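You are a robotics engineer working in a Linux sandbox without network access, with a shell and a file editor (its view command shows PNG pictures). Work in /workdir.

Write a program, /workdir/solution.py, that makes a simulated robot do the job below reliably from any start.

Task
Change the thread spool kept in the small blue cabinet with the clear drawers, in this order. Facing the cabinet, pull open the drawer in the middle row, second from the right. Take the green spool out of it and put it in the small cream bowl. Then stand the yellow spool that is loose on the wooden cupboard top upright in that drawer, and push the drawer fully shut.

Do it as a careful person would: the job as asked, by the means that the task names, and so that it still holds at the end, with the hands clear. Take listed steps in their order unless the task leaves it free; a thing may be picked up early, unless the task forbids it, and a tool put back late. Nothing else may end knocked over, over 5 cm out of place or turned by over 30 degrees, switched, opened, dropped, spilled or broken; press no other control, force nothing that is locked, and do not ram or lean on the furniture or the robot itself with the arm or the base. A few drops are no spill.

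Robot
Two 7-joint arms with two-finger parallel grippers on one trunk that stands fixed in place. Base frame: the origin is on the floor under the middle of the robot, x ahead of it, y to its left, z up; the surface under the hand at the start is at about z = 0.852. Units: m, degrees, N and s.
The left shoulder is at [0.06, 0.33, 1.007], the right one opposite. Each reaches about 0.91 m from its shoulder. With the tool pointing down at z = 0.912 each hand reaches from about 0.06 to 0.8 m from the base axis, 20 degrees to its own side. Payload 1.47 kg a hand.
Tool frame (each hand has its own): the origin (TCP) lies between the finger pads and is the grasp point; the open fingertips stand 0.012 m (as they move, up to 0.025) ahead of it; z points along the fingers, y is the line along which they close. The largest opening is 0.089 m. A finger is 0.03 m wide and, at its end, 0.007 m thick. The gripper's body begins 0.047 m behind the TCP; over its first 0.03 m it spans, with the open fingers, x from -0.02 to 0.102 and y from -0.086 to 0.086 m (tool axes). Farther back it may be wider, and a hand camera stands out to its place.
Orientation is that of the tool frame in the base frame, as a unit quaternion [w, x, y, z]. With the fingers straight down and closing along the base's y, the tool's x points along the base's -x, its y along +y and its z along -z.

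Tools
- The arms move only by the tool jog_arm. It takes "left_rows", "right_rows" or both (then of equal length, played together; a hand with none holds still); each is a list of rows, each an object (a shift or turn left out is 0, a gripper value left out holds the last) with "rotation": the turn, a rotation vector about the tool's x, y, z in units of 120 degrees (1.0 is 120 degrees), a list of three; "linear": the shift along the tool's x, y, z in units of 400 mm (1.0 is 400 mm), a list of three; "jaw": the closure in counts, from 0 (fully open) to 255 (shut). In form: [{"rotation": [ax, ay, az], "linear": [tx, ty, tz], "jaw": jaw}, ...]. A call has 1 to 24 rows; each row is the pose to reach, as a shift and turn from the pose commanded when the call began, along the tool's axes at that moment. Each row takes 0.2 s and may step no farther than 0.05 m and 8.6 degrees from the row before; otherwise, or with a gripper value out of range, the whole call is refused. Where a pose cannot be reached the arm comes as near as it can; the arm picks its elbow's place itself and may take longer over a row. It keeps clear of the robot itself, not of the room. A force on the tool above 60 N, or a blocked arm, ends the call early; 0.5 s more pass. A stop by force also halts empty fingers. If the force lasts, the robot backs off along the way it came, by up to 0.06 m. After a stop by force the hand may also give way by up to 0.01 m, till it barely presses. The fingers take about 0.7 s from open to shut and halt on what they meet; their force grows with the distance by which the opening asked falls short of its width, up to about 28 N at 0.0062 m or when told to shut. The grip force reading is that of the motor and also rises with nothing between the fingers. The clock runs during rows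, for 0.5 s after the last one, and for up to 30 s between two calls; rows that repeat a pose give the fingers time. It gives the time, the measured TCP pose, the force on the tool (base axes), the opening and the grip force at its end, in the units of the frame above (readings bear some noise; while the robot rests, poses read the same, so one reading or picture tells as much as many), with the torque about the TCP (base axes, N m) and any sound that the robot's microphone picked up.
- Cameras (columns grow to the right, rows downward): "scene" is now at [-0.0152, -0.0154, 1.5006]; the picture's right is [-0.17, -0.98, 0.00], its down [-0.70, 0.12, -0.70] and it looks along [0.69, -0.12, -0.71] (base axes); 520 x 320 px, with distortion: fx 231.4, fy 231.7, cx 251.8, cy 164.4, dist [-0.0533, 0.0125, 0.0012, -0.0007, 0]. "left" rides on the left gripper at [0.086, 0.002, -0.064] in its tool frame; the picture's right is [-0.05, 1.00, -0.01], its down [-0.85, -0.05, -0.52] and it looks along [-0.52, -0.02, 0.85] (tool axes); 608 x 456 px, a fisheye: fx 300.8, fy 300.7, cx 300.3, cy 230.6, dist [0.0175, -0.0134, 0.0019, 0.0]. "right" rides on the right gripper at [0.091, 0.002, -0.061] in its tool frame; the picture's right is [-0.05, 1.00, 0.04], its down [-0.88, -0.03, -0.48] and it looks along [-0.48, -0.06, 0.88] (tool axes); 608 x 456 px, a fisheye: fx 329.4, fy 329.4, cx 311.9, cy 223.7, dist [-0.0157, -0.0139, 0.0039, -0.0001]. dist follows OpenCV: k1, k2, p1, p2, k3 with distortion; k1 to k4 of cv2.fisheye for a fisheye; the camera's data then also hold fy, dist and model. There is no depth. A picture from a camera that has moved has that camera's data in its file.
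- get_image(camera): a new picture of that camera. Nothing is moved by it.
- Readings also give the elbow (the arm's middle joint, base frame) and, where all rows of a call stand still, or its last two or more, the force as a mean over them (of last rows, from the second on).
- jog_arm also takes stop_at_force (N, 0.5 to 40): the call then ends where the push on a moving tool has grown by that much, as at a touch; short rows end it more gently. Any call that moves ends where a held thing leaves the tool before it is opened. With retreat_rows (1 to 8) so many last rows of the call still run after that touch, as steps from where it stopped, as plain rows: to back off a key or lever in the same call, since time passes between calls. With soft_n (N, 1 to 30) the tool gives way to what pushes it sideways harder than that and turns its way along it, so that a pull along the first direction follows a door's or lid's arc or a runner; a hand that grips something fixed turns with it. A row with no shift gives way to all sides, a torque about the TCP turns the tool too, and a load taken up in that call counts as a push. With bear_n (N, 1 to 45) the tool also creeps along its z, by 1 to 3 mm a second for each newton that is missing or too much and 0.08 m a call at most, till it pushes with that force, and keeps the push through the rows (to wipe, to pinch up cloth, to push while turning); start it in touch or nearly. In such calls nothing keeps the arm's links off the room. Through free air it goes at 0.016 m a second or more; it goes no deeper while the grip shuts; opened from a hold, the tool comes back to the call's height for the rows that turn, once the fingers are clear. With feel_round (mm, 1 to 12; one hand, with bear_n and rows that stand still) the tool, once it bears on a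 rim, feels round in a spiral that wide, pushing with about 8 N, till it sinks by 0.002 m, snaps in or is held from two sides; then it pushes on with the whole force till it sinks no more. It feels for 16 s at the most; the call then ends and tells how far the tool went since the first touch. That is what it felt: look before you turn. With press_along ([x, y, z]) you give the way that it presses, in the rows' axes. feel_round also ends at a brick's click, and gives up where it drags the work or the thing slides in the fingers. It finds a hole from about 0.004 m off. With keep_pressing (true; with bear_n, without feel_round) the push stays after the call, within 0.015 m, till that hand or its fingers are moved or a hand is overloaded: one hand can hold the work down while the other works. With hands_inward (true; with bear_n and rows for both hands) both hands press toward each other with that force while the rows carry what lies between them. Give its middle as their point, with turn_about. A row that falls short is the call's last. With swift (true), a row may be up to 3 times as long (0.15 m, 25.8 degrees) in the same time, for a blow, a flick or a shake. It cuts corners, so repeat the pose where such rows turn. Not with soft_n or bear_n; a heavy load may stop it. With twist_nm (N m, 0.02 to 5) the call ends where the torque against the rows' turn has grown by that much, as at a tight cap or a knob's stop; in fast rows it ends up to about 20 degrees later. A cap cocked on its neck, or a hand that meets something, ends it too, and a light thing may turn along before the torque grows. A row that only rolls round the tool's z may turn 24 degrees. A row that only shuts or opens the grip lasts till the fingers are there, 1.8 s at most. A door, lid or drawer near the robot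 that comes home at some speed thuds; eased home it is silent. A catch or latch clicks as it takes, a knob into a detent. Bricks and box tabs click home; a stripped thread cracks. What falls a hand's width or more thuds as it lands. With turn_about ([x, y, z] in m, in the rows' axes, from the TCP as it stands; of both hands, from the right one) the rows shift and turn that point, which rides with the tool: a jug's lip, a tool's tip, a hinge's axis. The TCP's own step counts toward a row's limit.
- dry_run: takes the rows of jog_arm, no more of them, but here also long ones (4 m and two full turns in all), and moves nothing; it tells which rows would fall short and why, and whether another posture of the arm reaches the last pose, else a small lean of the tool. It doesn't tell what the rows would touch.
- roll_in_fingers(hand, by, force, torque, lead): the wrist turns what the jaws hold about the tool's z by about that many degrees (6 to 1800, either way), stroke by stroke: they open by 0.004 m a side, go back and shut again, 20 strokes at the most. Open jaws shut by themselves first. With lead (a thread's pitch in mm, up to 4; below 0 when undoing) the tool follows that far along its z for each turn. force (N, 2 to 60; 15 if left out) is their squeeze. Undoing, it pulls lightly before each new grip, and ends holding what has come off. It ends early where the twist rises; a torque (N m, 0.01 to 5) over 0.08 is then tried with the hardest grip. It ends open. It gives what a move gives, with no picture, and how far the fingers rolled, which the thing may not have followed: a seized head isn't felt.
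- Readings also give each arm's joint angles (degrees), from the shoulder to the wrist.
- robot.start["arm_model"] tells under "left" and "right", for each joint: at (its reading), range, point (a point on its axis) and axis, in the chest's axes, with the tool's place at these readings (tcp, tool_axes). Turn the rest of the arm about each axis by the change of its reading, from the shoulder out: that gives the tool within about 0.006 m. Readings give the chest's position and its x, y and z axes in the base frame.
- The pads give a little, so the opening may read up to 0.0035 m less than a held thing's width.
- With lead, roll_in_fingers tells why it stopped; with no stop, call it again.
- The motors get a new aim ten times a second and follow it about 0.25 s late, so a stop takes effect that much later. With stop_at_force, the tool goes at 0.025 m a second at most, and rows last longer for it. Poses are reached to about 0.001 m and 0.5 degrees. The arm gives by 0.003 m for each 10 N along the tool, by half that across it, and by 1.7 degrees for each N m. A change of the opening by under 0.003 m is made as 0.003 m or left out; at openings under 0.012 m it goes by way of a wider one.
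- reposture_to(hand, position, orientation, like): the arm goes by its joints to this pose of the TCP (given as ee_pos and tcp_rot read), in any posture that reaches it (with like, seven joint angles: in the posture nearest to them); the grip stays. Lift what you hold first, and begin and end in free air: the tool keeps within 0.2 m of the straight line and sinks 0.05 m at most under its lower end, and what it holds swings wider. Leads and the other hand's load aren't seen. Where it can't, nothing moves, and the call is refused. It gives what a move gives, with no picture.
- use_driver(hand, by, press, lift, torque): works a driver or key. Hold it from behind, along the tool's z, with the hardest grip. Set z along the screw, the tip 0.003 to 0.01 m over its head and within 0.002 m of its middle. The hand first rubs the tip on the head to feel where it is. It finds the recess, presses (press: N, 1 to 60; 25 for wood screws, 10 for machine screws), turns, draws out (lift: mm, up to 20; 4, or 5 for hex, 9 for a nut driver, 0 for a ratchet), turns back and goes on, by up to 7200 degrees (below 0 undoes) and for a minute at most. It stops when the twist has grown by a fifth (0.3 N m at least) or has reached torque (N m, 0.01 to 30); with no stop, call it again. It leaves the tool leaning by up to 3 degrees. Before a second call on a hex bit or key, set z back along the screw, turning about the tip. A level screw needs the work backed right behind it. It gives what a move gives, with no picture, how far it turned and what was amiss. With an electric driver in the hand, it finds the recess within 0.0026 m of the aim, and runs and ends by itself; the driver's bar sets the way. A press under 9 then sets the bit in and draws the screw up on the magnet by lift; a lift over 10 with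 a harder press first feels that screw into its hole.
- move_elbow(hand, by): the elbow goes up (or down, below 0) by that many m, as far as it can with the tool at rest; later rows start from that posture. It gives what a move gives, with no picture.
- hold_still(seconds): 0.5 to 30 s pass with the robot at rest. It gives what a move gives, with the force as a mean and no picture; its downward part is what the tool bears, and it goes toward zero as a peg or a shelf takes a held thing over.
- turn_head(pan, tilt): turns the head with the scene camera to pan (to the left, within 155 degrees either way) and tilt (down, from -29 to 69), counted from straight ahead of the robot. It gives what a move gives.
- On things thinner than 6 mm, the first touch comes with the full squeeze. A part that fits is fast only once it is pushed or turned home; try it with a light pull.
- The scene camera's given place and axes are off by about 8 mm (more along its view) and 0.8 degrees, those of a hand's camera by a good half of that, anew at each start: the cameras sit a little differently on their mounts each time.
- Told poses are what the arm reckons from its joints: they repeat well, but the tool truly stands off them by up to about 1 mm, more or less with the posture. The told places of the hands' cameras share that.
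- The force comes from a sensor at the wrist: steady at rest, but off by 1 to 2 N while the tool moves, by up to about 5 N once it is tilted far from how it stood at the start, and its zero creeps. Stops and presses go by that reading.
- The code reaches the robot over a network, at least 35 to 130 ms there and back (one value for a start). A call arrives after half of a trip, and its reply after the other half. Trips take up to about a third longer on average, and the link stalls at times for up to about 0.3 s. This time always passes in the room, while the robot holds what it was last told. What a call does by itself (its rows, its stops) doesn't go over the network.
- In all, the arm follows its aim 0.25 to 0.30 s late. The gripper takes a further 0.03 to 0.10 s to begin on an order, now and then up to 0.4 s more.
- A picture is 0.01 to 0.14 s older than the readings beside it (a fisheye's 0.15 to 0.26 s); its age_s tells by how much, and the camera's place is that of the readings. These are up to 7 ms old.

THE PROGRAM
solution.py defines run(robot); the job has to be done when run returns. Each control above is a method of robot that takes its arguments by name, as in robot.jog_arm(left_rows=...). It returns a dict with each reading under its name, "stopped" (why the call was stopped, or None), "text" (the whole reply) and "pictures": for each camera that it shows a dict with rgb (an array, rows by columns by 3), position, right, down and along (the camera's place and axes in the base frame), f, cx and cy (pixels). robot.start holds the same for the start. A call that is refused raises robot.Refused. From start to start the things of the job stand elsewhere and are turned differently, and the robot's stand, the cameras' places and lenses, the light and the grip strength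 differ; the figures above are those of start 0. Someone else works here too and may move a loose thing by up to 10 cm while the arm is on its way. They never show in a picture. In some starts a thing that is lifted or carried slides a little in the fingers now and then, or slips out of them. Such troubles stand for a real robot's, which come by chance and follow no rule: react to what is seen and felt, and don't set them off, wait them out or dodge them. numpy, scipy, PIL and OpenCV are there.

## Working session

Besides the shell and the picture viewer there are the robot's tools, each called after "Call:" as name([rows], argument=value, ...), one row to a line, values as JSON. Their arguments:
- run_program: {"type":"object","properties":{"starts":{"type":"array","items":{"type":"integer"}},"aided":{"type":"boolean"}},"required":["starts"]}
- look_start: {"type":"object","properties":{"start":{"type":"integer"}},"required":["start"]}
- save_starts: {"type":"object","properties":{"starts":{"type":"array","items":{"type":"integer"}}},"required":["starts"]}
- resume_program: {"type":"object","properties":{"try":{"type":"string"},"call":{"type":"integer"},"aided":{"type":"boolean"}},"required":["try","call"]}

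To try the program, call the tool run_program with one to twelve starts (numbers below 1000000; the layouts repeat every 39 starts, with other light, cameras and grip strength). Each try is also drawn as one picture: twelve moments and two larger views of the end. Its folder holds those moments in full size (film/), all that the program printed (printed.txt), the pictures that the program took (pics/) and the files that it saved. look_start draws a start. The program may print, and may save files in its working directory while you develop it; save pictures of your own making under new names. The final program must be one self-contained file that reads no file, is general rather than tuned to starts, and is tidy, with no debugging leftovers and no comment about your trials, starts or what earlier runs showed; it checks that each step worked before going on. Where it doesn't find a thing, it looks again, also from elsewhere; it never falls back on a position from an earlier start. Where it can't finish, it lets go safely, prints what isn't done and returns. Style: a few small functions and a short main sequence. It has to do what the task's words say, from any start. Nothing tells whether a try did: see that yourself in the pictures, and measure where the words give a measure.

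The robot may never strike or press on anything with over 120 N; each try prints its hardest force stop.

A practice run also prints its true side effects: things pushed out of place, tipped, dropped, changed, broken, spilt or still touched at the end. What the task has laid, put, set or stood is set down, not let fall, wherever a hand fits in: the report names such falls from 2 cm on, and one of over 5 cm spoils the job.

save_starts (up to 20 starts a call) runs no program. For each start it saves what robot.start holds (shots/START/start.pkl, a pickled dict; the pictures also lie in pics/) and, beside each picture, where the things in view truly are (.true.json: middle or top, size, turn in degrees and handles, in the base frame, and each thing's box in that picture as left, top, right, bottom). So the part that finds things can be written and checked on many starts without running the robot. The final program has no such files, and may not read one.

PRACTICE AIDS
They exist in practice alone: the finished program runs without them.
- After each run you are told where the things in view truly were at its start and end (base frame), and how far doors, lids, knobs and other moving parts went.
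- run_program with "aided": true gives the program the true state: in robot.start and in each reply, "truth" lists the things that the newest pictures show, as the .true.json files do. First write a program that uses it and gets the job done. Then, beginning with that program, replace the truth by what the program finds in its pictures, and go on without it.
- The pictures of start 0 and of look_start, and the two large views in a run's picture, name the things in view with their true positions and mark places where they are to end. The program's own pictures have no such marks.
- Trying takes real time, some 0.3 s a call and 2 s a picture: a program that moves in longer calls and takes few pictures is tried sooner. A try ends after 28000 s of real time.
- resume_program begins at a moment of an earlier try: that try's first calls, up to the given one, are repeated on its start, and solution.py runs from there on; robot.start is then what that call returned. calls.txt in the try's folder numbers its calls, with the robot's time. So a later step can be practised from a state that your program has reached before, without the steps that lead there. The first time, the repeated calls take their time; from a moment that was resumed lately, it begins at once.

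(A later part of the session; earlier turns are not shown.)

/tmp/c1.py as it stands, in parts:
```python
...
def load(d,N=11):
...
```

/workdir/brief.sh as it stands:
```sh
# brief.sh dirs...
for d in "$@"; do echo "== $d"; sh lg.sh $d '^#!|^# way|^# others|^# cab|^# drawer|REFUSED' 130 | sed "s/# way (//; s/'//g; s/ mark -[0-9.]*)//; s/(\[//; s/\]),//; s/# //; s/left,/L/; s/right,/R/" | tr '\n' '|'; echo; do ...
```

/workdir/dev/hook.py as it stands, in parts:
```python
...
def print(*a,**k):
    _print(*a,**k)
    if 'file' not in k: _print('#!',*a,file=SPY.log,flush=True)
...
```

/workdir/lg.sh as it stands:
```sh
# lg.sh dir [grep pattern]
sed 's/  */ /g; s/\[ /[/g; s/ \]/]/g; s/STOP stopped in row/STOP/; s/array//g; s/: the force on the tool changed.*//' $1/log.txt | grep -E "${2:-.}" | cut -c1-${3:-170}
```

```bash
cd /workdir && cat dev/p5.py; cat dev/hook.py
```

```text
# ---------------------------------------------------------------- working

@contextmanager
def visit(world, way):
    """Takes a hand in along a way until close by the work, and out again whatever happens."""
    if not way:
        raise Setback("no arm has room to get there")
    arm, drawn = way.arm, world.drawn
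    if not arm.load:
        arm.grip(way.opening)
    go(arm, way.joints)
    try:
        if not arm.glide(way.poses[1], stop_at_force=10):
            raise Setback(arm.state["stopped"])
        yield arm, way.poses[2]
    except Setback:
        world.misses.append(way.poses[2])
        world.jostled |= in_drawer(world, way.poses[2][:3, 3])
        raise
    finally:
        for stage in way.poses[1::-1]:
            arm.glide(pose((world.drawn - drawn, 0, 0)) @ stage, 0.012)


def slide_drawer(world, arms, goal, brisk=False):
    """Pulls the drawer to its stop by the tab, or pushes its front with the fingers beside the tab."""
    width, pull = 2 * TAB_HALF * world.scale, goal > AJAR
    if not pull:
        world.drawn = TRAVEL * world.scale + 0.007
    stroke = np.array([goal - world.drawn, 0, 0])
    way = way_to_slide(world, arms, world.drawn + 0.007 * pull, stroke)
    with visit(world, way) as (arm, start):
        if not arm.glide(start, stop_at_force=6):
            raise Setback("the fingers did not get round the tab")
        if pull:
            arm.grip(width - 0.012)
        if arm.opening < width - 0.007:
            raise Setback("the fingers missed the tab")
        if brisk:
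            arm.glide(pose(-0.01 * unit(stroke)) @ way.poses[3], 0.03)
        arm.touch(way.poses[3], (0.001 if goal == AJAR else 0.012) * unit(stroke), 10)
        there = abs(arm.tool - way.poses[3])[0, 3] < 0.005 and arm.opening > width - 0.007
        world.drawn = goal if there else world.drawn + (arm.tool - start)[0, 3]
        if pull:
            arm.grip(way.opening)
    world.jostled = not there
    if not there:
        raise Setback("the drawer did not go all the way")


def open_drawer(world, arms):
    if world.jostled:  # a push puts it where its tab is found for sure
        slide_drawer(world, arms, AJAR if world.drawn > AJAR else 0)
    slide_drawer(world, arms, TRAVEL * world.scale)
    return True


def draw(world, way):
    """Draws a spool out from under the cabinet's edge."""
    with visit(world, way) as (arm, end):
        arm.glide(end, stop_at_force=5)
        arm.grip(0)
        arm.glide(way.poses[3], stop_at_force=8)
        arm.grip(way.opening)
        arm.glide(way.poses[4], 0.006)


def rub(world, way, squeeze):
    """Presses a finger lightly on a spool that no hand can get round, and takes it along a little."""
    with visit(world, way) as (arm, start):
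        press, drag, release = np.diff(way.poses[2:6, :3, 3], axis=0)
        arm.glide(start, stop_at_force=4)
        if arm.glide(pose(0.008 * unit(press)) @ way.poses[3], 0.001, stop_at_force=2):
            raise Setback("the spool was not felt")
        arm.glide(pose(drag + squeeze * unit(press)) @ arm.tool, 0.003, stop_at_force=12)
        arm.glide(pose(release) @ arm.tool, 0.002)
        arm.glide(way.poses[6], 0.006)
    world.jostled = in_drawer(world, start[:3, 3]) and drag[0] < 0


def bring_out(world, arms, colour):
    """Moves a spool that can't be picked up where it is to where there is more room."""
    spool = world.things[colour]
    if not in_drawer(world, spool.place) and world.drawn != AJAR:
        return slide_drawer(world, arms, AJAR)
    if in_drawer(world, spool.place) and spool.standing:
        if way := way_to_draw(world, arms, colour):
            return draw(world, way)
        if way := way_to_roll(world, arms, colour):
            return rub(world, way, 0.0002)
    way = way_to_nudge(world, arms, colour)
    if way or spool.standing or not in_drawer(world, spool.place):
        return rub(world, way, 0.0005)
    slide_drawer(world, arms, AJAR)  # a spool lying at the back rolls forward when a brisk pull ends
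    return slide_drawer(world, arms, TRAVEL * world.scale, brisk=True)


def take(world, way, colour):
    """Picks a spool up, after a last look whether it is still there."""
    spool = world.things[colour]
    with visit(world, replace(way, opening=opening_for(without(world, colour), way, spool))) as (arm, end):
        view = arm.look()
        end_on = abs(unit(view.eye[:3, 3] - spool.place) @ spool.axis) > 0.9
        seen = spool if end_on else see(world, [view], colour)
        if not seen or norm(seen.place - spool.place) > 0.01 or abs(seen.axis @ spool.axis) < 0.95:
            raise Setback(f"the {colour} spool is not seen where it was")
        aside = np.clip((seen.place - spool.place) @ end[:3, 1], -way.gap / 2, way.gap / 2)
        if not arm.glide(end @ pose((0, aside, 0)), stop_at_force=5):
            raise Setback(f"the fingers did not get round the {colour} spool")
        arm.load = replace(spool, pose=inv(way.hold))
        arm.grip(0)
    if not arm.load:
        raise Setback(f"the {colour} spool did not come along")
    del world.things[colour]


def put(world, arm, colour, spots):
    """Sets the held spool down on the first of these spots that it can get to."""
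    ways = (ways_to_put(world, arm, arm.load, inv(arm.load.pose)[None], spot)[0] for spot in spots)
    way = next(filter(None, ways), None)
    with visit(world, way) as (_, end):
        rechecked = any(over_bowl(world, miss[:3, 3]) for miss in world.misses)
        if colour == "green" and over_bowl(world, end[:3, 3]) and not rechecked:
            seen = see(world, [arm.look()], "bowl")
            if not seen or norm(seen.place - world.things["bowl"].place) > 0.015:
                raise Setback("the bowl is not seen where it was")
        if not arm.touch(end, 0.016 * unit((end - arm.tool)[:3, 3]), 3) or not arm.load:
            raise Setback(f"the {colour} spool did not come to rest")
        spool, arm.load = replace(arm.load, pose=arm.tool @ arm.load.pose), None
        arm.grip(opening_for(world, way, spool))
        world.things[colour] = spool


def carry(world, arms, colour):
    """Carries a spool home, or else to a spot for a better hold; makes room first where that is needed."""
    spool, wide = world.things[colour], TRAVEL * world.scale
    inside = in_drawer(world, spool.place)
    settings = [wide] if inside else sorted((wide, AJAR), key=lambda drawn: abs(drawn - world.drawn))
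    for choice, drawn in itertools.product((0, 1), settings):
        then = replace(world, drawn=drawn)
        if way := way_to_take(then, arms, colour, spots_for(then, colour)[choice]):
            break
    else:
        return bring_out(world, arms, colour)
    if drawn != world.drawn:
        return slide_drawer(world, arms, drawn)
    easier = inside and spool.standing and way.gap < 1.5 * LEAST_GAP and way_to_draw(world, arms, colour)
    if easier and easier.gap > 1.5 * way.gap:
        return draw(world, easier)
    take(world, way, colour)
    return put(world, way.arm, colour, spots_for(world, colour))


def stow(world, arms, colour):
    """Looks whether a spool is where it belongs; if not, makes one move toward that."""
    holder, wide = next((arm for arm in arms if arm.load), None), TRAVEL * world.scale
    if world.jostled and not holder:
        open_drawer(world, arms)
    if colour == "green" and not locate(world, [holder] if holder else arms, "bowl"):
        raise Setback("the bowl is not to be seen")
    if holder:
        return put(world, holder, colour, spots_for(world, colour))
    spool = locate(world, arms, colour)
    inside = spool and in_drawer(world, spool.place)
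    if not spool or (inside and world.drawn != wide):
        slide_drawer(world, arms, AJAR if world.drawn == wide else wide)
        raise Setback(f"the {colour} spool is not to be seen")
    if colour == "green":
        return (not inside and over_bowl(world, spool.place)) or carry(world, arms, colour)
    world.things[colour] = spool = orient(world, arms, spool)
    return (inside and spool.axis[2] > 0.9) or carry(world, arms, colour)


def shut_drawer(world, arms):
    slide_drawer(world, arms, 0)
    return measure_drawer(world, arms) < 0.005


def withdraw(world, arms):
    """Sets down a spool that is still held, and takes both hands clear."""
    for arm in arms:
        if arm.load:
            put(world, arm, "held", [free_spot(world)])
        if abs(arm.joints - REST).max() > 15:
            arm.travel(REST)
    return True


def persist(step, patience=40):
    """Repeats a step until it reports that it is done; setbacks use up the patience sooner."""
    while patience > 0:
        try:
            if step():
                return True
            patience -= 1
        except Setback as setback:
            print(f"Setback: {setback}")
            patience -= 3
    return False


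def wake(robot):
    world, state = World(), dict(robot.start)
    left, right = arms = [Arm(robot, name, state, world) for name in ("left", "right")]
    left.partner, right.partner = right, left
    return world, arms


def run(robot):
    world, arms = wake(robot)
    steps = {"find the cabinet and the bowl": lambda: survey(robot, world, arms),
             "open the drawer": lambda: open_drawer(world, arms),
             "put the green spool in the bowl": lambda: stow(world, arms, "green"),
             "stand the yellow spool in the drawer": lambda: stow(world, arms, "yellow"),
             "shut the drawer": lambda: shut_drawer(world, arms)}
    undone = list(itertools.dropwhile(lambda name: persist(steps[name]), steps))
    persist(lambda: withdraw(world, arms))
    print("Not done: " + "; ".join(undone) if undone else "The spool is changed and the drawer is shut.")


import pickle as _pk, time as _tm
np.set_printoptions(precision=1,suppress=True,linewidth=200)
_G={}
def _log(*a): print(*a,file=SPY.log,flush=True)
def _true(name):
    return [dict(t,at=(inv(_G['w'].frame)@[*t['centre'],1])[:3]) for t in SPY.st.get('truth') or [] if t['name']==name]
def _near(name,p):
    return min(_true(name),key=lambda t:norm(t['at']-p),default=None)
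def _ang(T): return np.round(Rotation.from_matrix(T[:3,:3]).as_euler('ZYX',degrees=True)[:2]).astype(int)
class _Spy:
    def __init__(s,robot): s._r=robot; s.start=robot.start; s.Refused=robot.Refused; s.n=0; s.c=0; s.st=dict(robot.start); s.log=open('log.txt','w'); _pk.dump(dict(robot.start),open('start.pkl','wb'))
    def __getattr__(s,name):
        def f(**k):
            s.c+=1
            try: o=getattr(s._r,name)(**k)
            except s._r.Refused as e:
                _log(s.c,name,'REFUSED',e); raise
            s.st.update(o); w=_G['w']
            if name=='get_image':
                _pk.dump({'pic':o['pictures'][k['camera']],'cam':k['camera'],'st':{a:v for a,v in s.st.items() if a!='pictures'},'w':dict(frame=w.frame,scale=w.scale,drawn=w.drawn,things={n:vars(t) for n,t in w.things.items() if t},others=[vars(t) for t in w.others]),'arms':{a.name:dict(mount=a.mount,cast=a.cast,load=a.load and vars(a.load)) for a in _G['arms']}},open(f"snap{s.n:02d}_{k['camera']}.pkl",'wb')); _log(s.c,'SNAP',s.n,k['camera']); s.n+=1
            elif name!='hold_still':
                h=k.get('hand') or ('left' if 'left_rows' in k else 'right'); rows=k.get(h+'_rows',[{}]); a=_G['arms'][h=='right']
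                T=pose(o[h+'_ee_pos']); T[:3,:3]=Rotation.from_quat(np.roll(o[h+'_tcp_rot'],-1)).as_matrix(); T=inv(w.frame)@T; x=''
                if a.load:
                    p=(T@a.load.pose)[:3,3]; t=_near('thread spool',p)
                    if t: x='load %s tilt %s'%((t['at']-p)*1000,t['tilt'])
                _log(s.c,o['clock'],name[:3],h[0],k.get('stop_at_force',''),'j%d'%rows[-1]['jaw'] if 'jaw' in rows[-1] else '',T[:3,3]*1000,_ang(T),'F',w.frame[:3,:3].T@o[h+'_wrist_force'],'op %.1f'%(1000*o[h+'_opening']),'dq %d'%abs(np.subtract(k['like'],o[h+'_joint angles'])).max() if 'like' in k else 'q%s'%np.int32(o[h+'_joint angles']),x,('STOP '+o['stopped'][:70]) if o['stopped'] else '',[v for a,v in o.items() if 'sound' in a or 'heard' in a] or '')
            return o
        return f
def _wrap(name,after):
    f=globals().get(name)
    def g(*a,**k):
        r=f(*a,**k); after(r,*a); return r
    if f: globals()[name]=g
def _seen(r,w,views,name='bowl'):
    t=r and _near('small bowl' if name=='bowl' else 'thread spool',r.place)
    _log('# see',name,len(views),'q',np.int32(np.array(getattr(w,'q',0))*100),r and (np.r_[r.place,[] if r.standing else np.degrees(np.arctan(r.axis[1]/r.axis[0]))/1000,r.radius,r.height]*1000),r and r.standing,*(['err',np.r_[r.place-t['at'],r.radius-t['size'][0]/2,r.height-t['size'][2]]*1000,t['tilt']] if t else []))
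def _cab(r,w,views):
    t=_near('middle third trimmings cabinet drawer',0)
    _log('# cab',r and round(float(r),2),round(w.scale,3),*(['err',(np.array([.009*w.scale+t['now'],0,TAB_HEIGHT*w.scale])-(inv(w.frame)@[*t['handles'][0],1])[:3])*1000] if t else []))
_wrap('wake',lambda r,*a:_G.update(w=r[0],arms=r[1]))
_wrap('see_spool',_seen); _wrap('see_bowl',_seen); _wrap('fit_cabinet',_cab); _wrap('spot_cabinet',_cab)
_wrap('see_drawer',lambda r,*a:_log('# drawer %.1f'%(r*1000),[t['now']*1000 for t in _true('middle third trimmings cabinet drawer')]))
_wrap('see_others',lambda r,*a:_log('# others',*[np.r_[o.place[:2],o.radius,o.height]*1000 for o in r]))
_wrap('see_load',lambda r,*a:_log('# load',r and (r.place*1000,_ang(r.pose))))
_wrap('visit',lambda r,w,way,*a:_log('# way',way and (way.arm.name,_ang(way.poses[2]),'gap %.1f mark %.1f'%(way.gap*1000,way.mark))))
_print=print
def print(*a,**k):
    _print(*a,**k)
    if 'file' not in k: _print('#!',*a,file=SPY.log,flush=True)
_run=run
def run(robot):
    global SPY
    SPY=_Spy(robot); t=_tm.process_time()
    try: _run(SPY)
    finally: print('cpu',round(_tm.process_time()-t),'calls',SPY.c); SPY.log.close()
```

```bash
cd /workdir && sh lg.sh runs/051_start135 . 150 | sed 's/q\[.*\] \( *STOP\)/\1/; s/q\[[-0-9 ]*\]//' | grep -v " rep " | sed -n 1,70p; ls runs/051_start135
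```

```text
1 SNAP 0 scene
3 SNAP 1 left
10 SNAP 2 left
12 SNAP 3 right
16 SNAP 4 right
17 23.1 tur r [323.9 -330. 1259.9] [159 19] F [0. -0.1 -0.1] op 88.7  
18 SNAP 5 scene
# cab 6.66 0.895 err [-3. 1. -4.2]
21 SNAP 6 right
24 SNAP 7 right
27 SNAP 8 right
# cab 0.71 0.903 err [0.6 -0.1 -1.]
32 SNAP 9 left
35 SNAP 10 left
# cab 1.11 0.9 err [0.4 0.1 -1.]
# see bowl 9 q 0 [125.4 -104.2 20.4 60.7 40.7] True err [0.2 1.1 -0.4 0.2 -0.3] 0
# others [93.5 176.7 32.5 70.] [-30.4 481.2 39.1 235.]
# see yellow 9 q 0 [171.6 213.6 20.6 13.4 41.1] True err [-0.3 0.7 -2.2 -1.1 -2.9] 0
38 SNAP 11 left
# drawer 0.0 [0.0]
# way ('right', ([0, 35]), 'gap 7.2 mark -5.1')
39 56.8 jog r j58 [225.4 498.4 500.6] [-19 19] F [-0.1 0.3 -0.2] op 68.8  
43 64.5 jog r 10 [63. 0.4 157.5] [0 35] F [0.3 0.2 0.] op 68.8  
44 67.5 jog r 6 [30.4 -0.2 109.3] [0 35] F [-0.1 0.2 -0.2] op 68.8  
45 68.6 jog r j127 [30.9 -0.4 109.1] [0 35] F [-0.4 0.8 -0.1] op 56.0  
46 69.8 jog r 13 [30.9 -0.5 109.] [0 35] F [-3.9 -4.4 -0.3] op 56.0 STOP 1 (right hand)
47 71.7 jog r j58 [30.5 -0.5 108.8] [0 35] F [0.1 0.3 -0.2] op 69.1  
48 73.5 jog r [67.4 -0.2 157.7] [0 35] F [0.2 0.3 -0.7] op 69.1  
49 75.1 jog r [95.7 0.4 200.] [0 35] F [-0.3 -0. -0.5] op 69.1  
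#! Setback: the drawer did not go all the way
# way ('right', ([0, 35]), 'gap 5.0 mark -5.3')
50 76.1 jog r j58 [95.4 0.4 200.] [0 35] F [-0.1 -0.1 -0.3] op 69.1  
52 81.6 jog r 10 [184.4 -0.9 157.2] [0 35] F [0.2 0.4 -0.4] op 69.1  
53 84.6 jog r 6 [148.6 1. 109.2] [0 35] F [-0. 0.4 -0.1] op 69.1  
54 89.8 jog r 13 [35.2 -0.1 108.] [0 35] F [-0.2 -0. -0.1] op 69.1  
55 93.4 jog r 10 [22.6 -0.8 108.8] [0 35] F [1.5 1. 0.8] op 69.1 STOP 15 (right hand)
56 95.2 jog r [57.5 0.5 156.9] [0 35] F [-0.6 0.5 -0.5] op 69.1  
57 97.0 jog r [87.1 -0.3 199.9] [0 35] F [-0.1 0.3 -0.2] op 69.1  
# way ('right', ([0, 35]), 'gap 7.2 mark -4.9')
58 97.9 jog r j58 [86.7 -0.2 199.8] [0 35] F [0.1 0.1 -0.5] op 69.1  
60 101.5 jog r 10 [65.2 0.3 157.7] [0 35] F [0.1 0.1 -0.2] op 69.1  
61 104.5 jog r 6 [29.7 -0.7 108.9] [0 35] F [0.6 -0.1 -0.5] op 69.1  
62 105.5 jog r j127 [29.4 -0.8 108.9] [0 35] F [-0.3 0.8 -0.4] op 56.0  
63 106.7 jog r 13 [29.6 -0.7 108.8] [0 35] F [-3.2 0.5 -0.3] op 56.0 STOP 1 (right hand)
64 108.2 jog r j58 [29.4 -0.7 108.6] [0 35] F [-0.2 -0. -0.5] op 69.1  
65 110.2 jog r [65.9 0.2 157.5] [0 35] F [-0.2 0.2 -0.3] op 69.1  
66 111.8 jog r [94.2 -0.2 199.6] [0 35] F [-0.4 -0. -1.1] op 69.1  
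#! Setback: the drawer did not go all the way
# way ('right', ([0, 35]), 'gap 5.0 mark -5.3')
67 112.7 jog r j58 [94.1 -0.2 200.] [0 35] F [-0.2 -0. -0.6] op 69.1  
69 116.5 jog r 10 [183.3 0.5 156.6] [0 35] F [-0.1 0.1 -0.2] op 69.1  
70 119.5 jog r 6 [148.2 -0.4 109.5] [0 35] F [-0.1 -0.1 -0.3] op 69.1  
71 124.7 jog r 13 [36.3 0.2 108.9] [0 35] F [0.1 -0.2 -0.3] op 69.1  
72 128.3 jog r 10 [22.5 -1.1 108.6] [0 35] F [1. -0.5 0.] op 69.7 STOP 15 (right hand)
73 130.2 jog r [57.4 0.9 157.4] [0 35] F [-0.3 0.1 -0.5] op 69.1  
74 131.9 jog r [87.4 -0.3 199.9] [0 35] F [0.2 -0.1 0.1] op 69.1  
# way ('right', ([0, 35]), 'gap 7.2 mark -4.9')
75 132.8 jog r j58 [87.4 -0.5 200.1] [0 35] F [-0.2 0.2 -0.4] op 69.1  
77 136.4 jog r 10 [64.8 0.4 157.6] [0 35] F [0.2 0.2 -0.2] op 69.1  
78 139.4 jog r 6 [30.5 -0.7 108.4] [0 35] F [-0.2 0.2 -0.3] op 69.1  
79 140.5 jog r j127 [30.6 -0.5 108.4] [0 35] F [-0.1 -1.3 0.6] op 56.0  
80 141.7 jog r 13 [30.8 -0.5 108.3] [0 35] F [-2.9 -0.4 -0.1] op 56.0 STOP 1 (right hand)
81 142.7 jog r j58 [32.3 -0.4 108.3] [0 35] F [-0.4 0.2 -0.3] op 69.1  
82 144.3 jog r [65.5 0.1 157.7] [0 35] F [-0.4 0.2 -0.5] op 69.1  
83 146.0 jog r [94.9 0.3 200.7] [0 35] F [-0.2 0.2 -0.6] op 69.1  
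#! Setback: the drawer did not go all the way
# way ('right', ([0, 35]), 'gap 5.0 mark -5.3')
84 146.9 jog r j58 [94.7 0.4 200.2] [0 35] F [-0.3 0.1 -0.6] op 69.1  
86 150.7 jog r 10 [183.7 0.4 157.7] [0 35] F [-0.4 -0. -0.4] op 69.1  
87 153.7 jog r 6 [148.3 -0.5 108.7] [0 35] F [-0.2 0.2 -0.3] op 69.1  
calls.txt
film
film.png
log.txt
pics
printed.txt
snap00_scene.pkl
snap01_left.pkl
snap02_left.pkl
snap03_right.pkl
snap04_right.pkl
snap05_scene.pkl
snap06_right.pkl
snap07_right.pkl
snap08_right.pkl
snap09_left.pkl
snap10_left.pkl
snap11_left.pkl
solution.py
start.pkl
```

```bash
cd /workdir && sh lg.sh runs/051_start137 . 150 | sed 's/q\[.*\] \( *STOP\)/\1/; s/q\[[-0-9 ]*\]//' | grep -v " rep " | grep -B12 -A3 '#!' | head -70
```

```text
# see yellow 9 q 0 [199. 102.7 20.9 14.8 41.9] True err [-0.8 -0.7 1.1 0.3 -0.1] 0
36 SNAP 11 left
# drawer 0.0 [0.0]
# way ('left', ([0, 35]), 'gap 6.7 mark -5.1')
37 48.0 jog l j46 [47.7 3.1 253.7] [0 15] F [-0.2 0.2 -0.1] op 72.9  
39 52.1 jog l 10 [63.8 -0.5 164.1] [0 35] F [-0.6 0.7 -0.8] op 72.9  
40 55.1 jog l 6 [29.1 -0.1 115.8] [0 35] F [-0.9 0.6 -0.8] op 72.9  
41 56.1 jog l j115 [29.2 -0.4 115.7] [0 35] F [-0.9 -1.4 -1.] op 60.3  
42 57.3 jog l 13 [29.8 -0.2 115.5] [0 35] F [-4.6 -0.5 -1.] op 60.3 STOP 1 (left hand)
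43 59.1 jog l j46 [29.5 -0.4 115.5] [0 35] F [-0.3 0.4 -0.7] op 73.3  
44 60.7 jog l [66.9 0.8 163.6] [0 35] F [-0.8 0.7 -0.9] op 73.3  
45 62.3 jog l [93.4 -1. 205.3] [0 35] F [-0.6 0.8 -1.] op 73.3  
#! Setback: the drawer did not go all the way
# way ('left', ([0, 35]), 'gap 6.0 mark -5.2')
46 63.2 jog l j46 [93.3 -0.6 205.] [0 35] F [-0.6 0.6 -1.1] op 73.3  
48 67.2 jog l 10 [190.6 0.5 164.1] [0 35] F [-0.5 0.4 -0.8] op 73.3  
--
51 79.3 jog l 10 [21.2 0.2 115.1] [0 35] F [2.1 1.3 0.3] op 72.9 STOP 14 (left hand)
52 81.1 jog l [56.7 -0.1 163.5] [0 35] F [-0.4 0.5 -0.9] op 72.9  
53 82.7 jog l [86.7 0. 205.1] [0 35] F [-0.7 0.7 -0.8] op 72.9  
# way ('left', ([0, 35]), 'gap 6.7 mark -5.0')
54 83.5 jog l j46 [86.4 0. 204.9] [0 35] F [-0.6 0.5 -1.] op 72.9  
56 87.0 jog l 10 [63.7 -0.7 164.1] [0 35] F [-0.3 0.4 -0.8] op 72.9  
57 90.0 jog l 6 [29.3 0.2 115.1] [1 35] F [-0.3 0.9 -0.8] op 72.9  
58 91.5 jog l j115 [29.4 0.2 114.7] [1 35] F [-0.5 2.1 -0.8] op 60.3  
59 92.7 jog l 13 [29.9 -0.2 114.4] [1 35] F [-5.1 0.1 -0.5] op 60.3 STOP 1 (left hand)
60 94.1 jog l j46 [30.4 0.1 114.5] [1 35] F [-0.5 0.6 -0.6] op 72.9  
61 95.9 jog l [66.3 -0.3 164.6] [0 35] F [-0.7 0.6 -0.9] op 72.9  
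62 97.5 jog l [94.2 0.1 204.7] [0 35] F [-0.3 0.3 -0.6] op 72.9  
#! Setback: the drawer did not go all the way
# way ('left', ([0, 35]), 'gap 6.0 mark -5.2')
63 98.3 jog l j46 [93.9 -0.1 204.5] [0 35] F [-0.4 0.4 -0.7] op 72.9  
65 102.3 jog l 10 [191.6 -0.9 164.3] [0 35] F [-0.4 0.8 -0.8] op 72.9  
--
# see yellow 1 q 0 [77. 0. 102.6 14.3 43.9] True err [0.8 0.2 1.8 -0.2 1.9] 0
196 SNAP 30 left
# way ('left', ([0, 35]), 'gap 6.0 mark -5.3')
197 333.6 jog l j46 [93.1 3.3 228.8] [0 15] F [-0.4 -0.3 -0.3] op 73.3  
199 337.7 jog l 10 [190.9 -0.6 164.6] [0 35] F [-0.5 0.4 -0.9] op 73.3  
200 340.7 jog l 6 [157.6 0.6 114.7] [0 35] F [-0.9 0.6 -0.7] op 73.3  
201 346.2 jog l 13 [34.2 -0.2 115.] [0 35] F [-0.6 0.5 -0.8] op 73.3  ['click']
202 349.5 jog l 10 [21.2 0.4 114.7] [0 35] F [2.7 1.2 0.9] op 73.6 STOP 14 (left hand)
203 351.3 jog l [56.7 -0.4 164.6] [0 35] F [-0.4 0.5 -0.6] op 73.6  
204 352.9 jog l [86.9 0.4 204.1] [0 35] F [-0.4 0.5 -0.4] op 73.6  
207 SNAP 31 left
# drawer 0.0 [-0.0]
#! The spool is changed and the drawer is shut.
#! cpu 39 calls 208
```

```bash
cd /workdir; for d in runs/050_* runs/051_*; do echo "$d $(grep -c click $d/log.txt) $(grep -c thud $d/log.txt)"; done | tr '\n' ';'; echo; sh lg.sh runs/051_start137 . 150 | sed 's/q\[.*\] \( *STOP\)/\1/; s/q\[[-0-9 ]*\]//' | grep -v " rep " | awk '$1>=72 && $1<=84'; grep -E "STOP" runs/051_start135/log.txt | head -3 | cut -c1-260; sed -n 44,48p runs/051_start135/calls.txt | cut -c1-300
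```

```text
runs/050_start117 1 1;runs/050_start118 1 0;runs/050_start119 1 0;runs/050_start120 1 1;runs/050_start121 1 0;runs/050_start122 1 0;runs/050_start123 1 0;runs/050_start124 1 0;runs/050_start125 1 0;runs/050_start86 1 0;runs/051_start126 1 0;runs/051_start127 1 0;runs/051_start128 1 0;runs/051_start129 1 0;runs/051_start130 1 0;runs/051_start131 1 0;runs/051_start132 1 0;runs/051_start133 0 0;runs/051_start134 1 0;runs/051_start135 0 0;runs/051_start136 1 0;runs/051_start137 1 0;
73 122.0 jog l 10 [64.1 -0.5 163.4] [0 35] F [-0.3 0.4 -1.] op 72.5  
74 124.9 jog l 6 [30.2 0. 115.2] [0 35] F [-0.3 0.3 -1.1] op 72.5  
75 125.9 jog l j115 [30.2 -0.1 115.3] [0 35] F [-0.9 0.2 -1.4] op 60.3  
76 131.2 jog l 13 [143.8 0.2 113.5] [0 35] F [-1. 6.1 -0.7] op 60.3  
77 134.4 jog l 10 [157.5 0.3 113.5] [0 35] F [-0.8 1.5 -0.9] op 60.3 STOP 13 (left hand)
78 135.4 jog l j46 [157.8 0.1 116.6] [0 35] F [-0.9 0.6 -0.6] op 72.5  
79 137.0 jog l [191.5 -0.8 163.4] [0 35] F [-0.6 0.4 -1.] op 72.5  
80 138.6 jog l [220.7 0.9 205.1] [0 35] F [-0.7 0.5 -1.] op 72.5  
83 SNAP 12 left
46 69.8 jog r 13  [ 30.9  -0.5 109. ] [ 0 35] F [-3.9 -4.4 -0.3] op 56.0 q[ 52  35   0  91 -44  39 -94]  STOP stopped in row 1 (right hand): the force on the tool changed by as muc 
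55 93.4 jog r 10  [ 22.6  -0.8 108.8] [ 0 35] F [1.5 1.  0.8] op 69.1 q[ 52  37  -1  89 -44  40 -95]  STOP stopped in row 15 (right hand): the force on the tool changed by as mu 
63 106.7 jog r 13  [ 29.6  -0.7 108.8] [ 0 35] F [-3.2  0.5 -0.3] op 56.0 q[ 52  36   0  91 -45  39 -93]  STOP stopped in row 1 (right hand): the force on the tool changed by as muc 
44 67.5 s jog_arm
45 68.6 s jog_arm
46 69.8 s jog_arm
47 71.7 s jog_arm
48 73.5 s jog_arm
```

```bash
cd /workdir && for d in runs/050_* runs/051_*; do echo "== $d"; sh lg.sh $d ' jog . (13|10) ' 150 | sed 's/q\[[-0-9 ]*\]//' | grep -A1 -E ' jog . 13 ' | grep -v '^--' | tail -2; done | cut -c1-120
```

```text
== runs/050_start117
352 629.4 jog l 13 [34.6 -1.6 117.9] [0 35] F [-0. 0.1 0.3] op 74.4  
353 633.0 jog l 10 [19.6 -0.4 118.1] [0 35] F [1.7 -0.7 0.9] op 74.4  STOP 15 (left hand)
== runs/050_start118
134 222.2 jog r 13 [34.4 -0.3 107.7] [0 35] F [0.2 -0.3 -0.3] op 68.3  
135 225.7 jog r 10 [22.8 0. 107.1] [0 35] F [1.8 0.2 -0.2] op 68.3  STOP 14 (right hand)
== runs/050_start119
184 307.6 jog l 13 [33.3 -0.2 119.6] [0 35] F [0.2 -0.1 0.4] op 75.2  
185 310.7 jog l 10 [20.9 0.4 119.5] [0 35] F [1.3 -0.2 1.] op 75.5  STOP 12 (left hand)
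== runs/050_start120
205 338.3 jog l 13 [34.4 -0.3 111.] [1 45] F [-0.9 -1.3 0.2] op 73.2  ['click']
206 341.4 jog l 10 [22.1 1.7 111.3] [0 45] F [2.3 -0.8 1.3] op 72.4  STOP 12 (left hand)
== runs/050_start121
177 324.6 jog l 13 [33.5 -1.2 119.4] [0 35] F [0.3 0.8 0.2] op 75.6  
178 328.0 jog l 10 [20.2 1.4 118.9] [0 35] F [0.7 1.1 0.5] op 74.9  STOP 14 (left hand)
== runs/050_start122
160 275.6 jog r 13 [35.3 -0.4 108.9] [0 35] F [-0.1 0.4 -0.5] op 69.7  
161 279.2 jog r 10 [21.2 0.1 108.3] [0 35] F [1. 1.2 -0.3] op 68.8  STOP 15 (right hand)
== runs/050_start123
298 482.9 jog r 13 [34.3 -0.3 113.1] [0 35] F [-0. 0.3 -0.2] op 71.3  
299 486.5 jog r 10 [20.7 -0.3 111.6] [0 35] F [1.5 1.1 0.] op 74.1  STOP 15 (right hand)
== runs/050_start124
125 203.9 jog r 13 [34.3 0.8 119.4] [0 35] F [0.2 0.5 0.2] op 76.0  
126 207.4 jog r 10 [20.6 -0.7 119.6] [0 35] F [2.4 1.1 0.4] op 76.0  STOP 14 (right hand)
== runs/050_start125
211 373.4 jog l 13 [34.7 0.3 115.4] [0 35] F [1.1 0.7 1.] op 72.8  
212 376.8 jog l 10 [20.7 0.6 115.9] [0 35] F [1.7 0.7 1.2] op 73.1  STOP 14 (left hand)
== runs/050_start86
189 350.2 jog l 13 [34. -0.1 116.] [0 35] F [0. 0. 1.] op 72.9  ['click']
190 353.4 jog l 10 [21.4 0. 116.5] [0 35] F [1.3 -0.3 1.5] op 73.1  STOP 13 (left hand)
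== runs/051_start126
129 219.5 jog l 13 [34. -0.2 117.7] [0 35] F [-0.1 -0.5 0.4] op 74.2  ['click']
130 222.9 jog l 10 [20.4 0. 117.6] [0 35] F [1.4 -0.4 0.4] op 74.2  STOP 14 (left hand)
== runs/051_start127
138 223.7 jog l 13 [34.1 -0.2 119.5] [0 35] F [-0.2 -0.4 0.] op 75.2  
139 227.2 jog l 10 [19.7 1.1 120.1] [0 35] F [0.8 0.2 0.5] op 75.2  STOP 15 (left hand)
== runs/051_start128
151 254.8 jog r 13 [35.6 -0.5 106.2] [0 35] F [0.1 -0.5 0.] op 67.6  
152 258.2 jog r 10 [22.4 -1.2 106.2] [0 35] F [1.7 -1.3 -0.1] op 68.0  STOP 14 (right hand)
== runs/051_start129
146 239.1 jog r 13 [35.4 -0.2 105.7] [0 35] F [0.1 -0.5 0.4] op 67.2  
147 242.7 jog r 10 [21.7 -0.1 105.] [0 35] F [2. 0.8 -0.2] op 67.2  STOP 16 (right hand)
== runs/051_start130
130 202.7 jog r 13 [34.5 -0.7 117.4] [0 35] F [0.7 0.4 0.4] op 73.6  
131 206.3 jog r 10 [20.2 -0.4 116.4] [0 35] F [2.4 0.6 0.8] op 76.3  STOP 15 (right hand)
== runs/051_start131
121 198.7 jog l 13 [34.2 0.3 114.8] [0 35] F [-0.1 0.1 -0.1] op 72.8  
122 202.0 jog l 10 [20.4 0.5 115.4] [0 35] F [1. 0.1 0.4] op 72.8  STOP 13 (left hand)
== runs/051_start132
166 275.6 jog r 13 [35.1 -0.8 109.9] [0 35] F [0.1 -0.3 -0.3] op 69.7  
167 279.2 jog r 10 [20.6 -0.5 109.4] [0 35] F [-0. -1. -0.4] op 70.0  STOP 15 (right hand)
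== runs/051_start133
103 169.4 jog l 13 [47.9 -0. 117.8] [0 35] F [0.5 0.2 -0.2] op 74.1  
104 170.4 jog l 10 [47. 0.2 119.] [0 35] F [0.2 -0.1 0.1] op 74.1  
== runs/051_start134
153 255.8 jog l 13 [34.7 -1.3 106.5] [0 35] F [0.5 -0.3 0.] op 67.3  
154 259.2 jog l 10 [21. 0.6 106.] [0 35] F [1.3 -0.5 0.6] op 67.3  STOP 14 (left hand)
== runs/051_start135
259 522.1 jog r 10 [22.8 -0.3 108.3] [0 35] F [1.7 1.4 0.3] op 68.4  STOP 15 (right hand)
267 535.4 jog r 13 [31. -0.5 109.] [0 35] F [-2.9 -1.3 -0.5] op 56.0  STOP 1 (right hand)
== runs/051_start136
122 199.7 jog l 13 [33.4 1.1 115.5] [0 35] F [0.2 -0.2 -0.4] op 73.6  ['click']
123 203.1 jog l 10 [21.2 1.2 115.3] [0 35] F [1.3 0.6 -0.2] op 73.6  STOP 14 (left hand)
== runs/051_start137
201 346.2 jog l 13 [34.2 -0.2 115.] [0 35] F [-0.6 0.5 -0.8] op 73.3  ['click']
202 349.5 jog l 10 [21.2 0.4 114.7] [0 35] F [2.7 1.2 0.9] op 73.6  STOP 14 (left hand)
```

```bash
cd /workdir && sh brief.sh runs/051_start133 | cut -c1-1500; sh lg.sh runs/051_start133 '^# see' | head -12; cat dev/plan.py
```

```text
== runs/051_start133
cab 7.59 1.007 err [-7.8 1.3 -2.4]|cab 0.68 0.997 err [1.4 -0.1 0.4]|cab 1.16 0.994 err [1.2 0.5 0.1]|others [-51.9 542.5 42.2 235.] [99.6 572.3 35.8 75.]|drawer 22.0 [25.8]|L 0, 35 gap 12.0|L 0, 20 gap 12.0|L -30, 20 gap 12.0|L 0, 35 gap 12.0|way None|#! Setback: no arm has room to get there|way None|#! Setback: no arm has room to get there|way None|#! Setback: no arm has room to get there|way None|#! Setback: no arm has room to get there|way None|#! Setback: no arm has room to get there|way None|#! Setback: no arm has room to get there|way None|#! Setback: no arm has room to get there|way None|#! Setback: no arm has room to get there|way None|#! Setback: no arm has room to get there|way None|#! Setback: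 no arm has room to get there|way None|#! Setback: no arm has room to get there|way None|#! Setback: no arm has room to get there|way None|#! Setback: no arm has room to get there|#! Not done: stand the yellow spool in the drawer; shut the drawer|#! cpu 52 calls 188|
# see bowl 9 q 0 [71.6 278.6 22.8 64.6 45.6] True err [1.2 0.1 -0.8 0.6 -1.4] 0
# see yellow 9 q 0 [-134.9 545.7 22.1 14.4 44.2] True err [1.5 -0.6 1.6 -0.1 2.2] 0
# see bowl 1 q 0 [72.8 278.6 24. 63. 48.] True err [2.3 0.2 0.4 -1. 1.] 0
# see green 1 q 0 [37.4 -1.8 105.2 15.3 43.9] True err [0.1 1. 0.6 0.8 1.9] 0
# see green 2 q 0 [36.8 -1.9 104.9 15.1 43.3] True err [-0.5 0.8 0.3 0.6 1.3] 0
# see green 1 q 0 [37.1 -2.5 105.3 15.4 44.1] True err [-0.2 0.3 0.7 0.9 2.1] 0
# see green 1 q 0 [36.3 -2.6 105.7 15.5 44.9] True err [-1. 0.1 1.1 1. 2.9] 0
# see bowl 1 q 0 [74.2 278.3 23.9 62.1 47.8] True err [3.8 -0.2 0.3 -1.9 0.8] 0
# see bowl 1 q 0 [73. 279.3 24. 63. 48.] True err [2.6 0.9 0.5 -1. 1.] 0
# see green 1 q 0 [75.1 278.5 30.1 14. 43.9] True err [1.7 0.3 2.6 -0.5 1.9] 0
# see yellow 1 q 0 [-135.1 545.1 21. 13.4 42.1] True err [1.3 -1.2 0.5 -1.1 0.1] 0
# see yellow 1 q 0 [-135.7 545.3 20.8 13.6 41.5] True err [0.7 -1. 0.2 -0.9 -0.5] 0
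exec(open('/workdir/dev/off.py').read())
for _p in '345': exec(compile(open(f'/workdir/dev/p{_p}.py').read(),f'/workdir/dev/p{_p}.py','exec'))
class Stub:
    def __init__(s,n): s.start=pickle.load(open(f'/workdir/shots/{n}/start.pkl','rb'))
def setup(s):
    w,arms=wake(Stub(s)); t=true_world(s); w.frame,w.scale=t.frame,t.scale; k=w.scale; T=truth(s)
    for a in arms: a.state[a.name+'_joint angles']=REST
    now=[t for t in T if t['name']=='middle third trimmings cabinet drawer'][0]['now']; w.drawn=TRAVEL*k
    w.others=[Cylinder(pose((-0.04*k,0.54*k,0)),.04,.235)]
    for t in T:
        if 'centre' not in t: continue
        p=(inv(w.frame)@[*t['centre'],1])[:3]
        if t['name']=='drying timer': w.others.append(Cylinder(pose(p),.04,.08))
        if t['name']=='small bowl': w.things['bowl']=Cylinder(pose(p),t['size'][0]/2,t['size'][2])
        if t['name']=='thread spool':
            if p[2]>.05 and abs(p[1])<.05 and p[2]<.13: w.things['green']=Cylinder(pose(p+[w.drawn-now,0,0]),t['size'][0]/2,t['size'][2])
            elif p[2]<.05 and (p[0]>0 or p[1]>.169*k): w.things['yellow']=Cylinder(pose(p),t['size'][0]/2,t['size'][2])
    return w,arms,now
def say(way):
    if not way: return 'NONE'
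    e=way.poses[2]; a=Rotation.from_matrix(e[:3,:3]).as_euler('ZYX',degrees=True)
    return '%s y%d p%d %s gap%.1f m%.1f'%(way.arm.name[0],round(a[0]),round(a[1]),'up' if norm((way.poses[1]-e)[:2,3])<1e-4 else 'ax',way.gap*1000,way.mark)
def at_snap(d,n):
    """world and arms as the run had them at a snapshot"""
    p=pickle.load(open(glob.glob('%s/snap%02d_*.pkl'%(d,n))[0],'rb')); r=Stub(0); r.start=pickle.load(open(d+'/start.pkl','rb'))
    w,arms=wake(r); q=p['w']; w.frame,w.scale,w.drawn=q['frame'],q['scale'],q['drawn']
    w.things={n:Cylinder(**t) for n,t in q['things'].items()}; w.others=[Cylinder(**t) for t in q['others']]
    for a in arms: a.state.update(p['st']); m=p['arms'][a.name]; a.mount,a.cast=m['mount'],m['cast']
    return w,arms
def closest(w,T,balls,n=3):
    P=moved(T,balls[:,:3]); B,R=solids(w); D=np.array([norm(P-np.clip(P,lo,hi),axis=1)-balls[:,3] for lo,hi in B])
    return [(int(i),round(D[i].min()*1000,1),np.int32(balls[D[i].argmin()]*1000).tolist()) for i in np.argsort(D.min(1))[:n]]
```

```bash
cd /workdir && ls -d runs/*_start16 runs/*_start55 runs/*_start94 2>/dev/null; for d in runs/*_start16; do sh brief.sh $d | cut -c1-900; sh lg.sh $d '^# see yellow' | head -3; done; ls runs/051_start133/snap*.pkl | wc -l; python3 - <<'E'
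import pickle,numpy as np
p=pickle.load(open('/workdir/runs/051_start133/snap11_left.pkl','rb')) if False else None
import glob
f=sorted(glob.glob('/workdir/runs/051_start133/snap*.pkl'))
p=pickle.load(open(f[-1],'rb')); F=np.linalg.inv(p['w']['frame'])
np.set_printoptions(precision=3,suppress=True)
print('robot',F[:3,3],np.degrees(np.arctan2(F[1,0],F[0,0])),p['w']['scale'])
for t in p['st']['truth']:
    if 'centre' in t: print(t['name'],(F@[*t['centre'],1])[:3],t.get('size'))
E
```

```text
runs/009_start16
runs/013_start16
== runs/009_start16
cab None 1.001 err [-13.2 -1.9 -4.9]|cab 0.82 0.995 err [0.6 0.3 0.6]|cab 0.88 0.994 err [0.4 -0. 0.9]|others [-44.3 541.3 42. 255.] [100. 575.6 42. 70.]|drawer 23.0 [25.8]|L 0, 35 gap 12.0|L 0, 20 gap 12.0|L -27, 20 gap 10.9|#! Trying again: no hand has room to take the yellow spool|#! Trying again: no hand has room to take the yellow spool|#! Trying again: no hand has room to take the yellow spool|#! Trying again: no hand has room to take the yellow spool|#! Trying again: no hand has room to take the yellow spool|#! Trying again: no hand has room to take the yellow spool|#! FAILED|#! cpu 29 calls 303|
# see yellow 10 q [60 44] [-136.1 549.4 18.7 12.7 37.5] True err [-3.3 1.5 -1. -1.8 -4.5] 0
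# see yellow 1 q [44 41] [-131.4 555.9 18.6 6.6 37.2] True err [1.4 7.9 -1.1 -7.9 -4.8] 0
# see yellow 1 q [11 7] None None
== runs/013_start16
cab 6.94 0.993 err [-11.9 -2.1 -2.3]|cab 0.66 0.996 err [0.3 0.3 0.8]|cab 1.0 0.993 err [0.2 -0.6 0.8]|others [-49.5 544.1 40. 240.] [102.1 574.2 40. 80.]|drawer 23.0 [25.8]|L 0, 35 gap 12.0|L 0, 20 gap 9.8|L -31, 20 gap 9.8|R -90, 40 gap 2.2|R 7, 40 gap 4.6|L 0, 35 gap 6.0|drawer 0.0 [-0.0]|#! The spool is changed and the drawer is shut.|#! cpu 11 calls 126|
# see yellow 9 q [52 48] [-134.9 547.7 19.8 13.8 39.6] True err [-0.5 -0.3 0.1 -0.7 -2.4] 0
# see yellow 1 q [82 71] [-133.9 548. 21.2 14.8 42.3] True err [0.5 0. 1.4 0.3 0.3] 0
# see yellow 1 q [88 79] [-134.5 546. 21.7 13.9 43.4] True err [-0.1 -2. 2. -0.6 1.4] 0
48
robot [ 0.599  0.118 -0.839] 175.31405961679604 0.9943873549754588
middle third trimmings cabinet drawer [-0.054 -0.001  0.099] None
thread spool [0.073 0.278 0.028] [0.029, 0.029, 0.042]
small bowl [0.07  0.278 0.024] [0.128, 0.125, 0.047]
thread spool [-0.136  0.546  0.021] [0.029, 0.029, 0.042]
water bottle cap [-0.045  0.537  0.213] [0.035, 0.035, 0.018]
water bottle [-0.045  0.537  0.109] [0.07, 0.07, 0.218]
spotlight switch rocker [-0.199  0.684  0.415] None
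dial [0.103 0.569 0.051] None
drying timer [0.103 0.569 0.019] [0.066, 0.066, 0.036]
top right trimmings cabinet drawer [-0.08   0.106  0.17 ] None
button [-0.029  0.094  0.157] [0.025, 0.024, 0.004]
button [-0.077  0.09   0.157] [0.025, 0.024, 0.004]
button [-0.028 -0.122  0.157] [0.025, 0.024, 0.004]
button [-0.029  0.118  0.086] [0.025, 0.024, 0.004]
middle right trimmings cabinet drawer [-0.08   0.106  0.099] None
```

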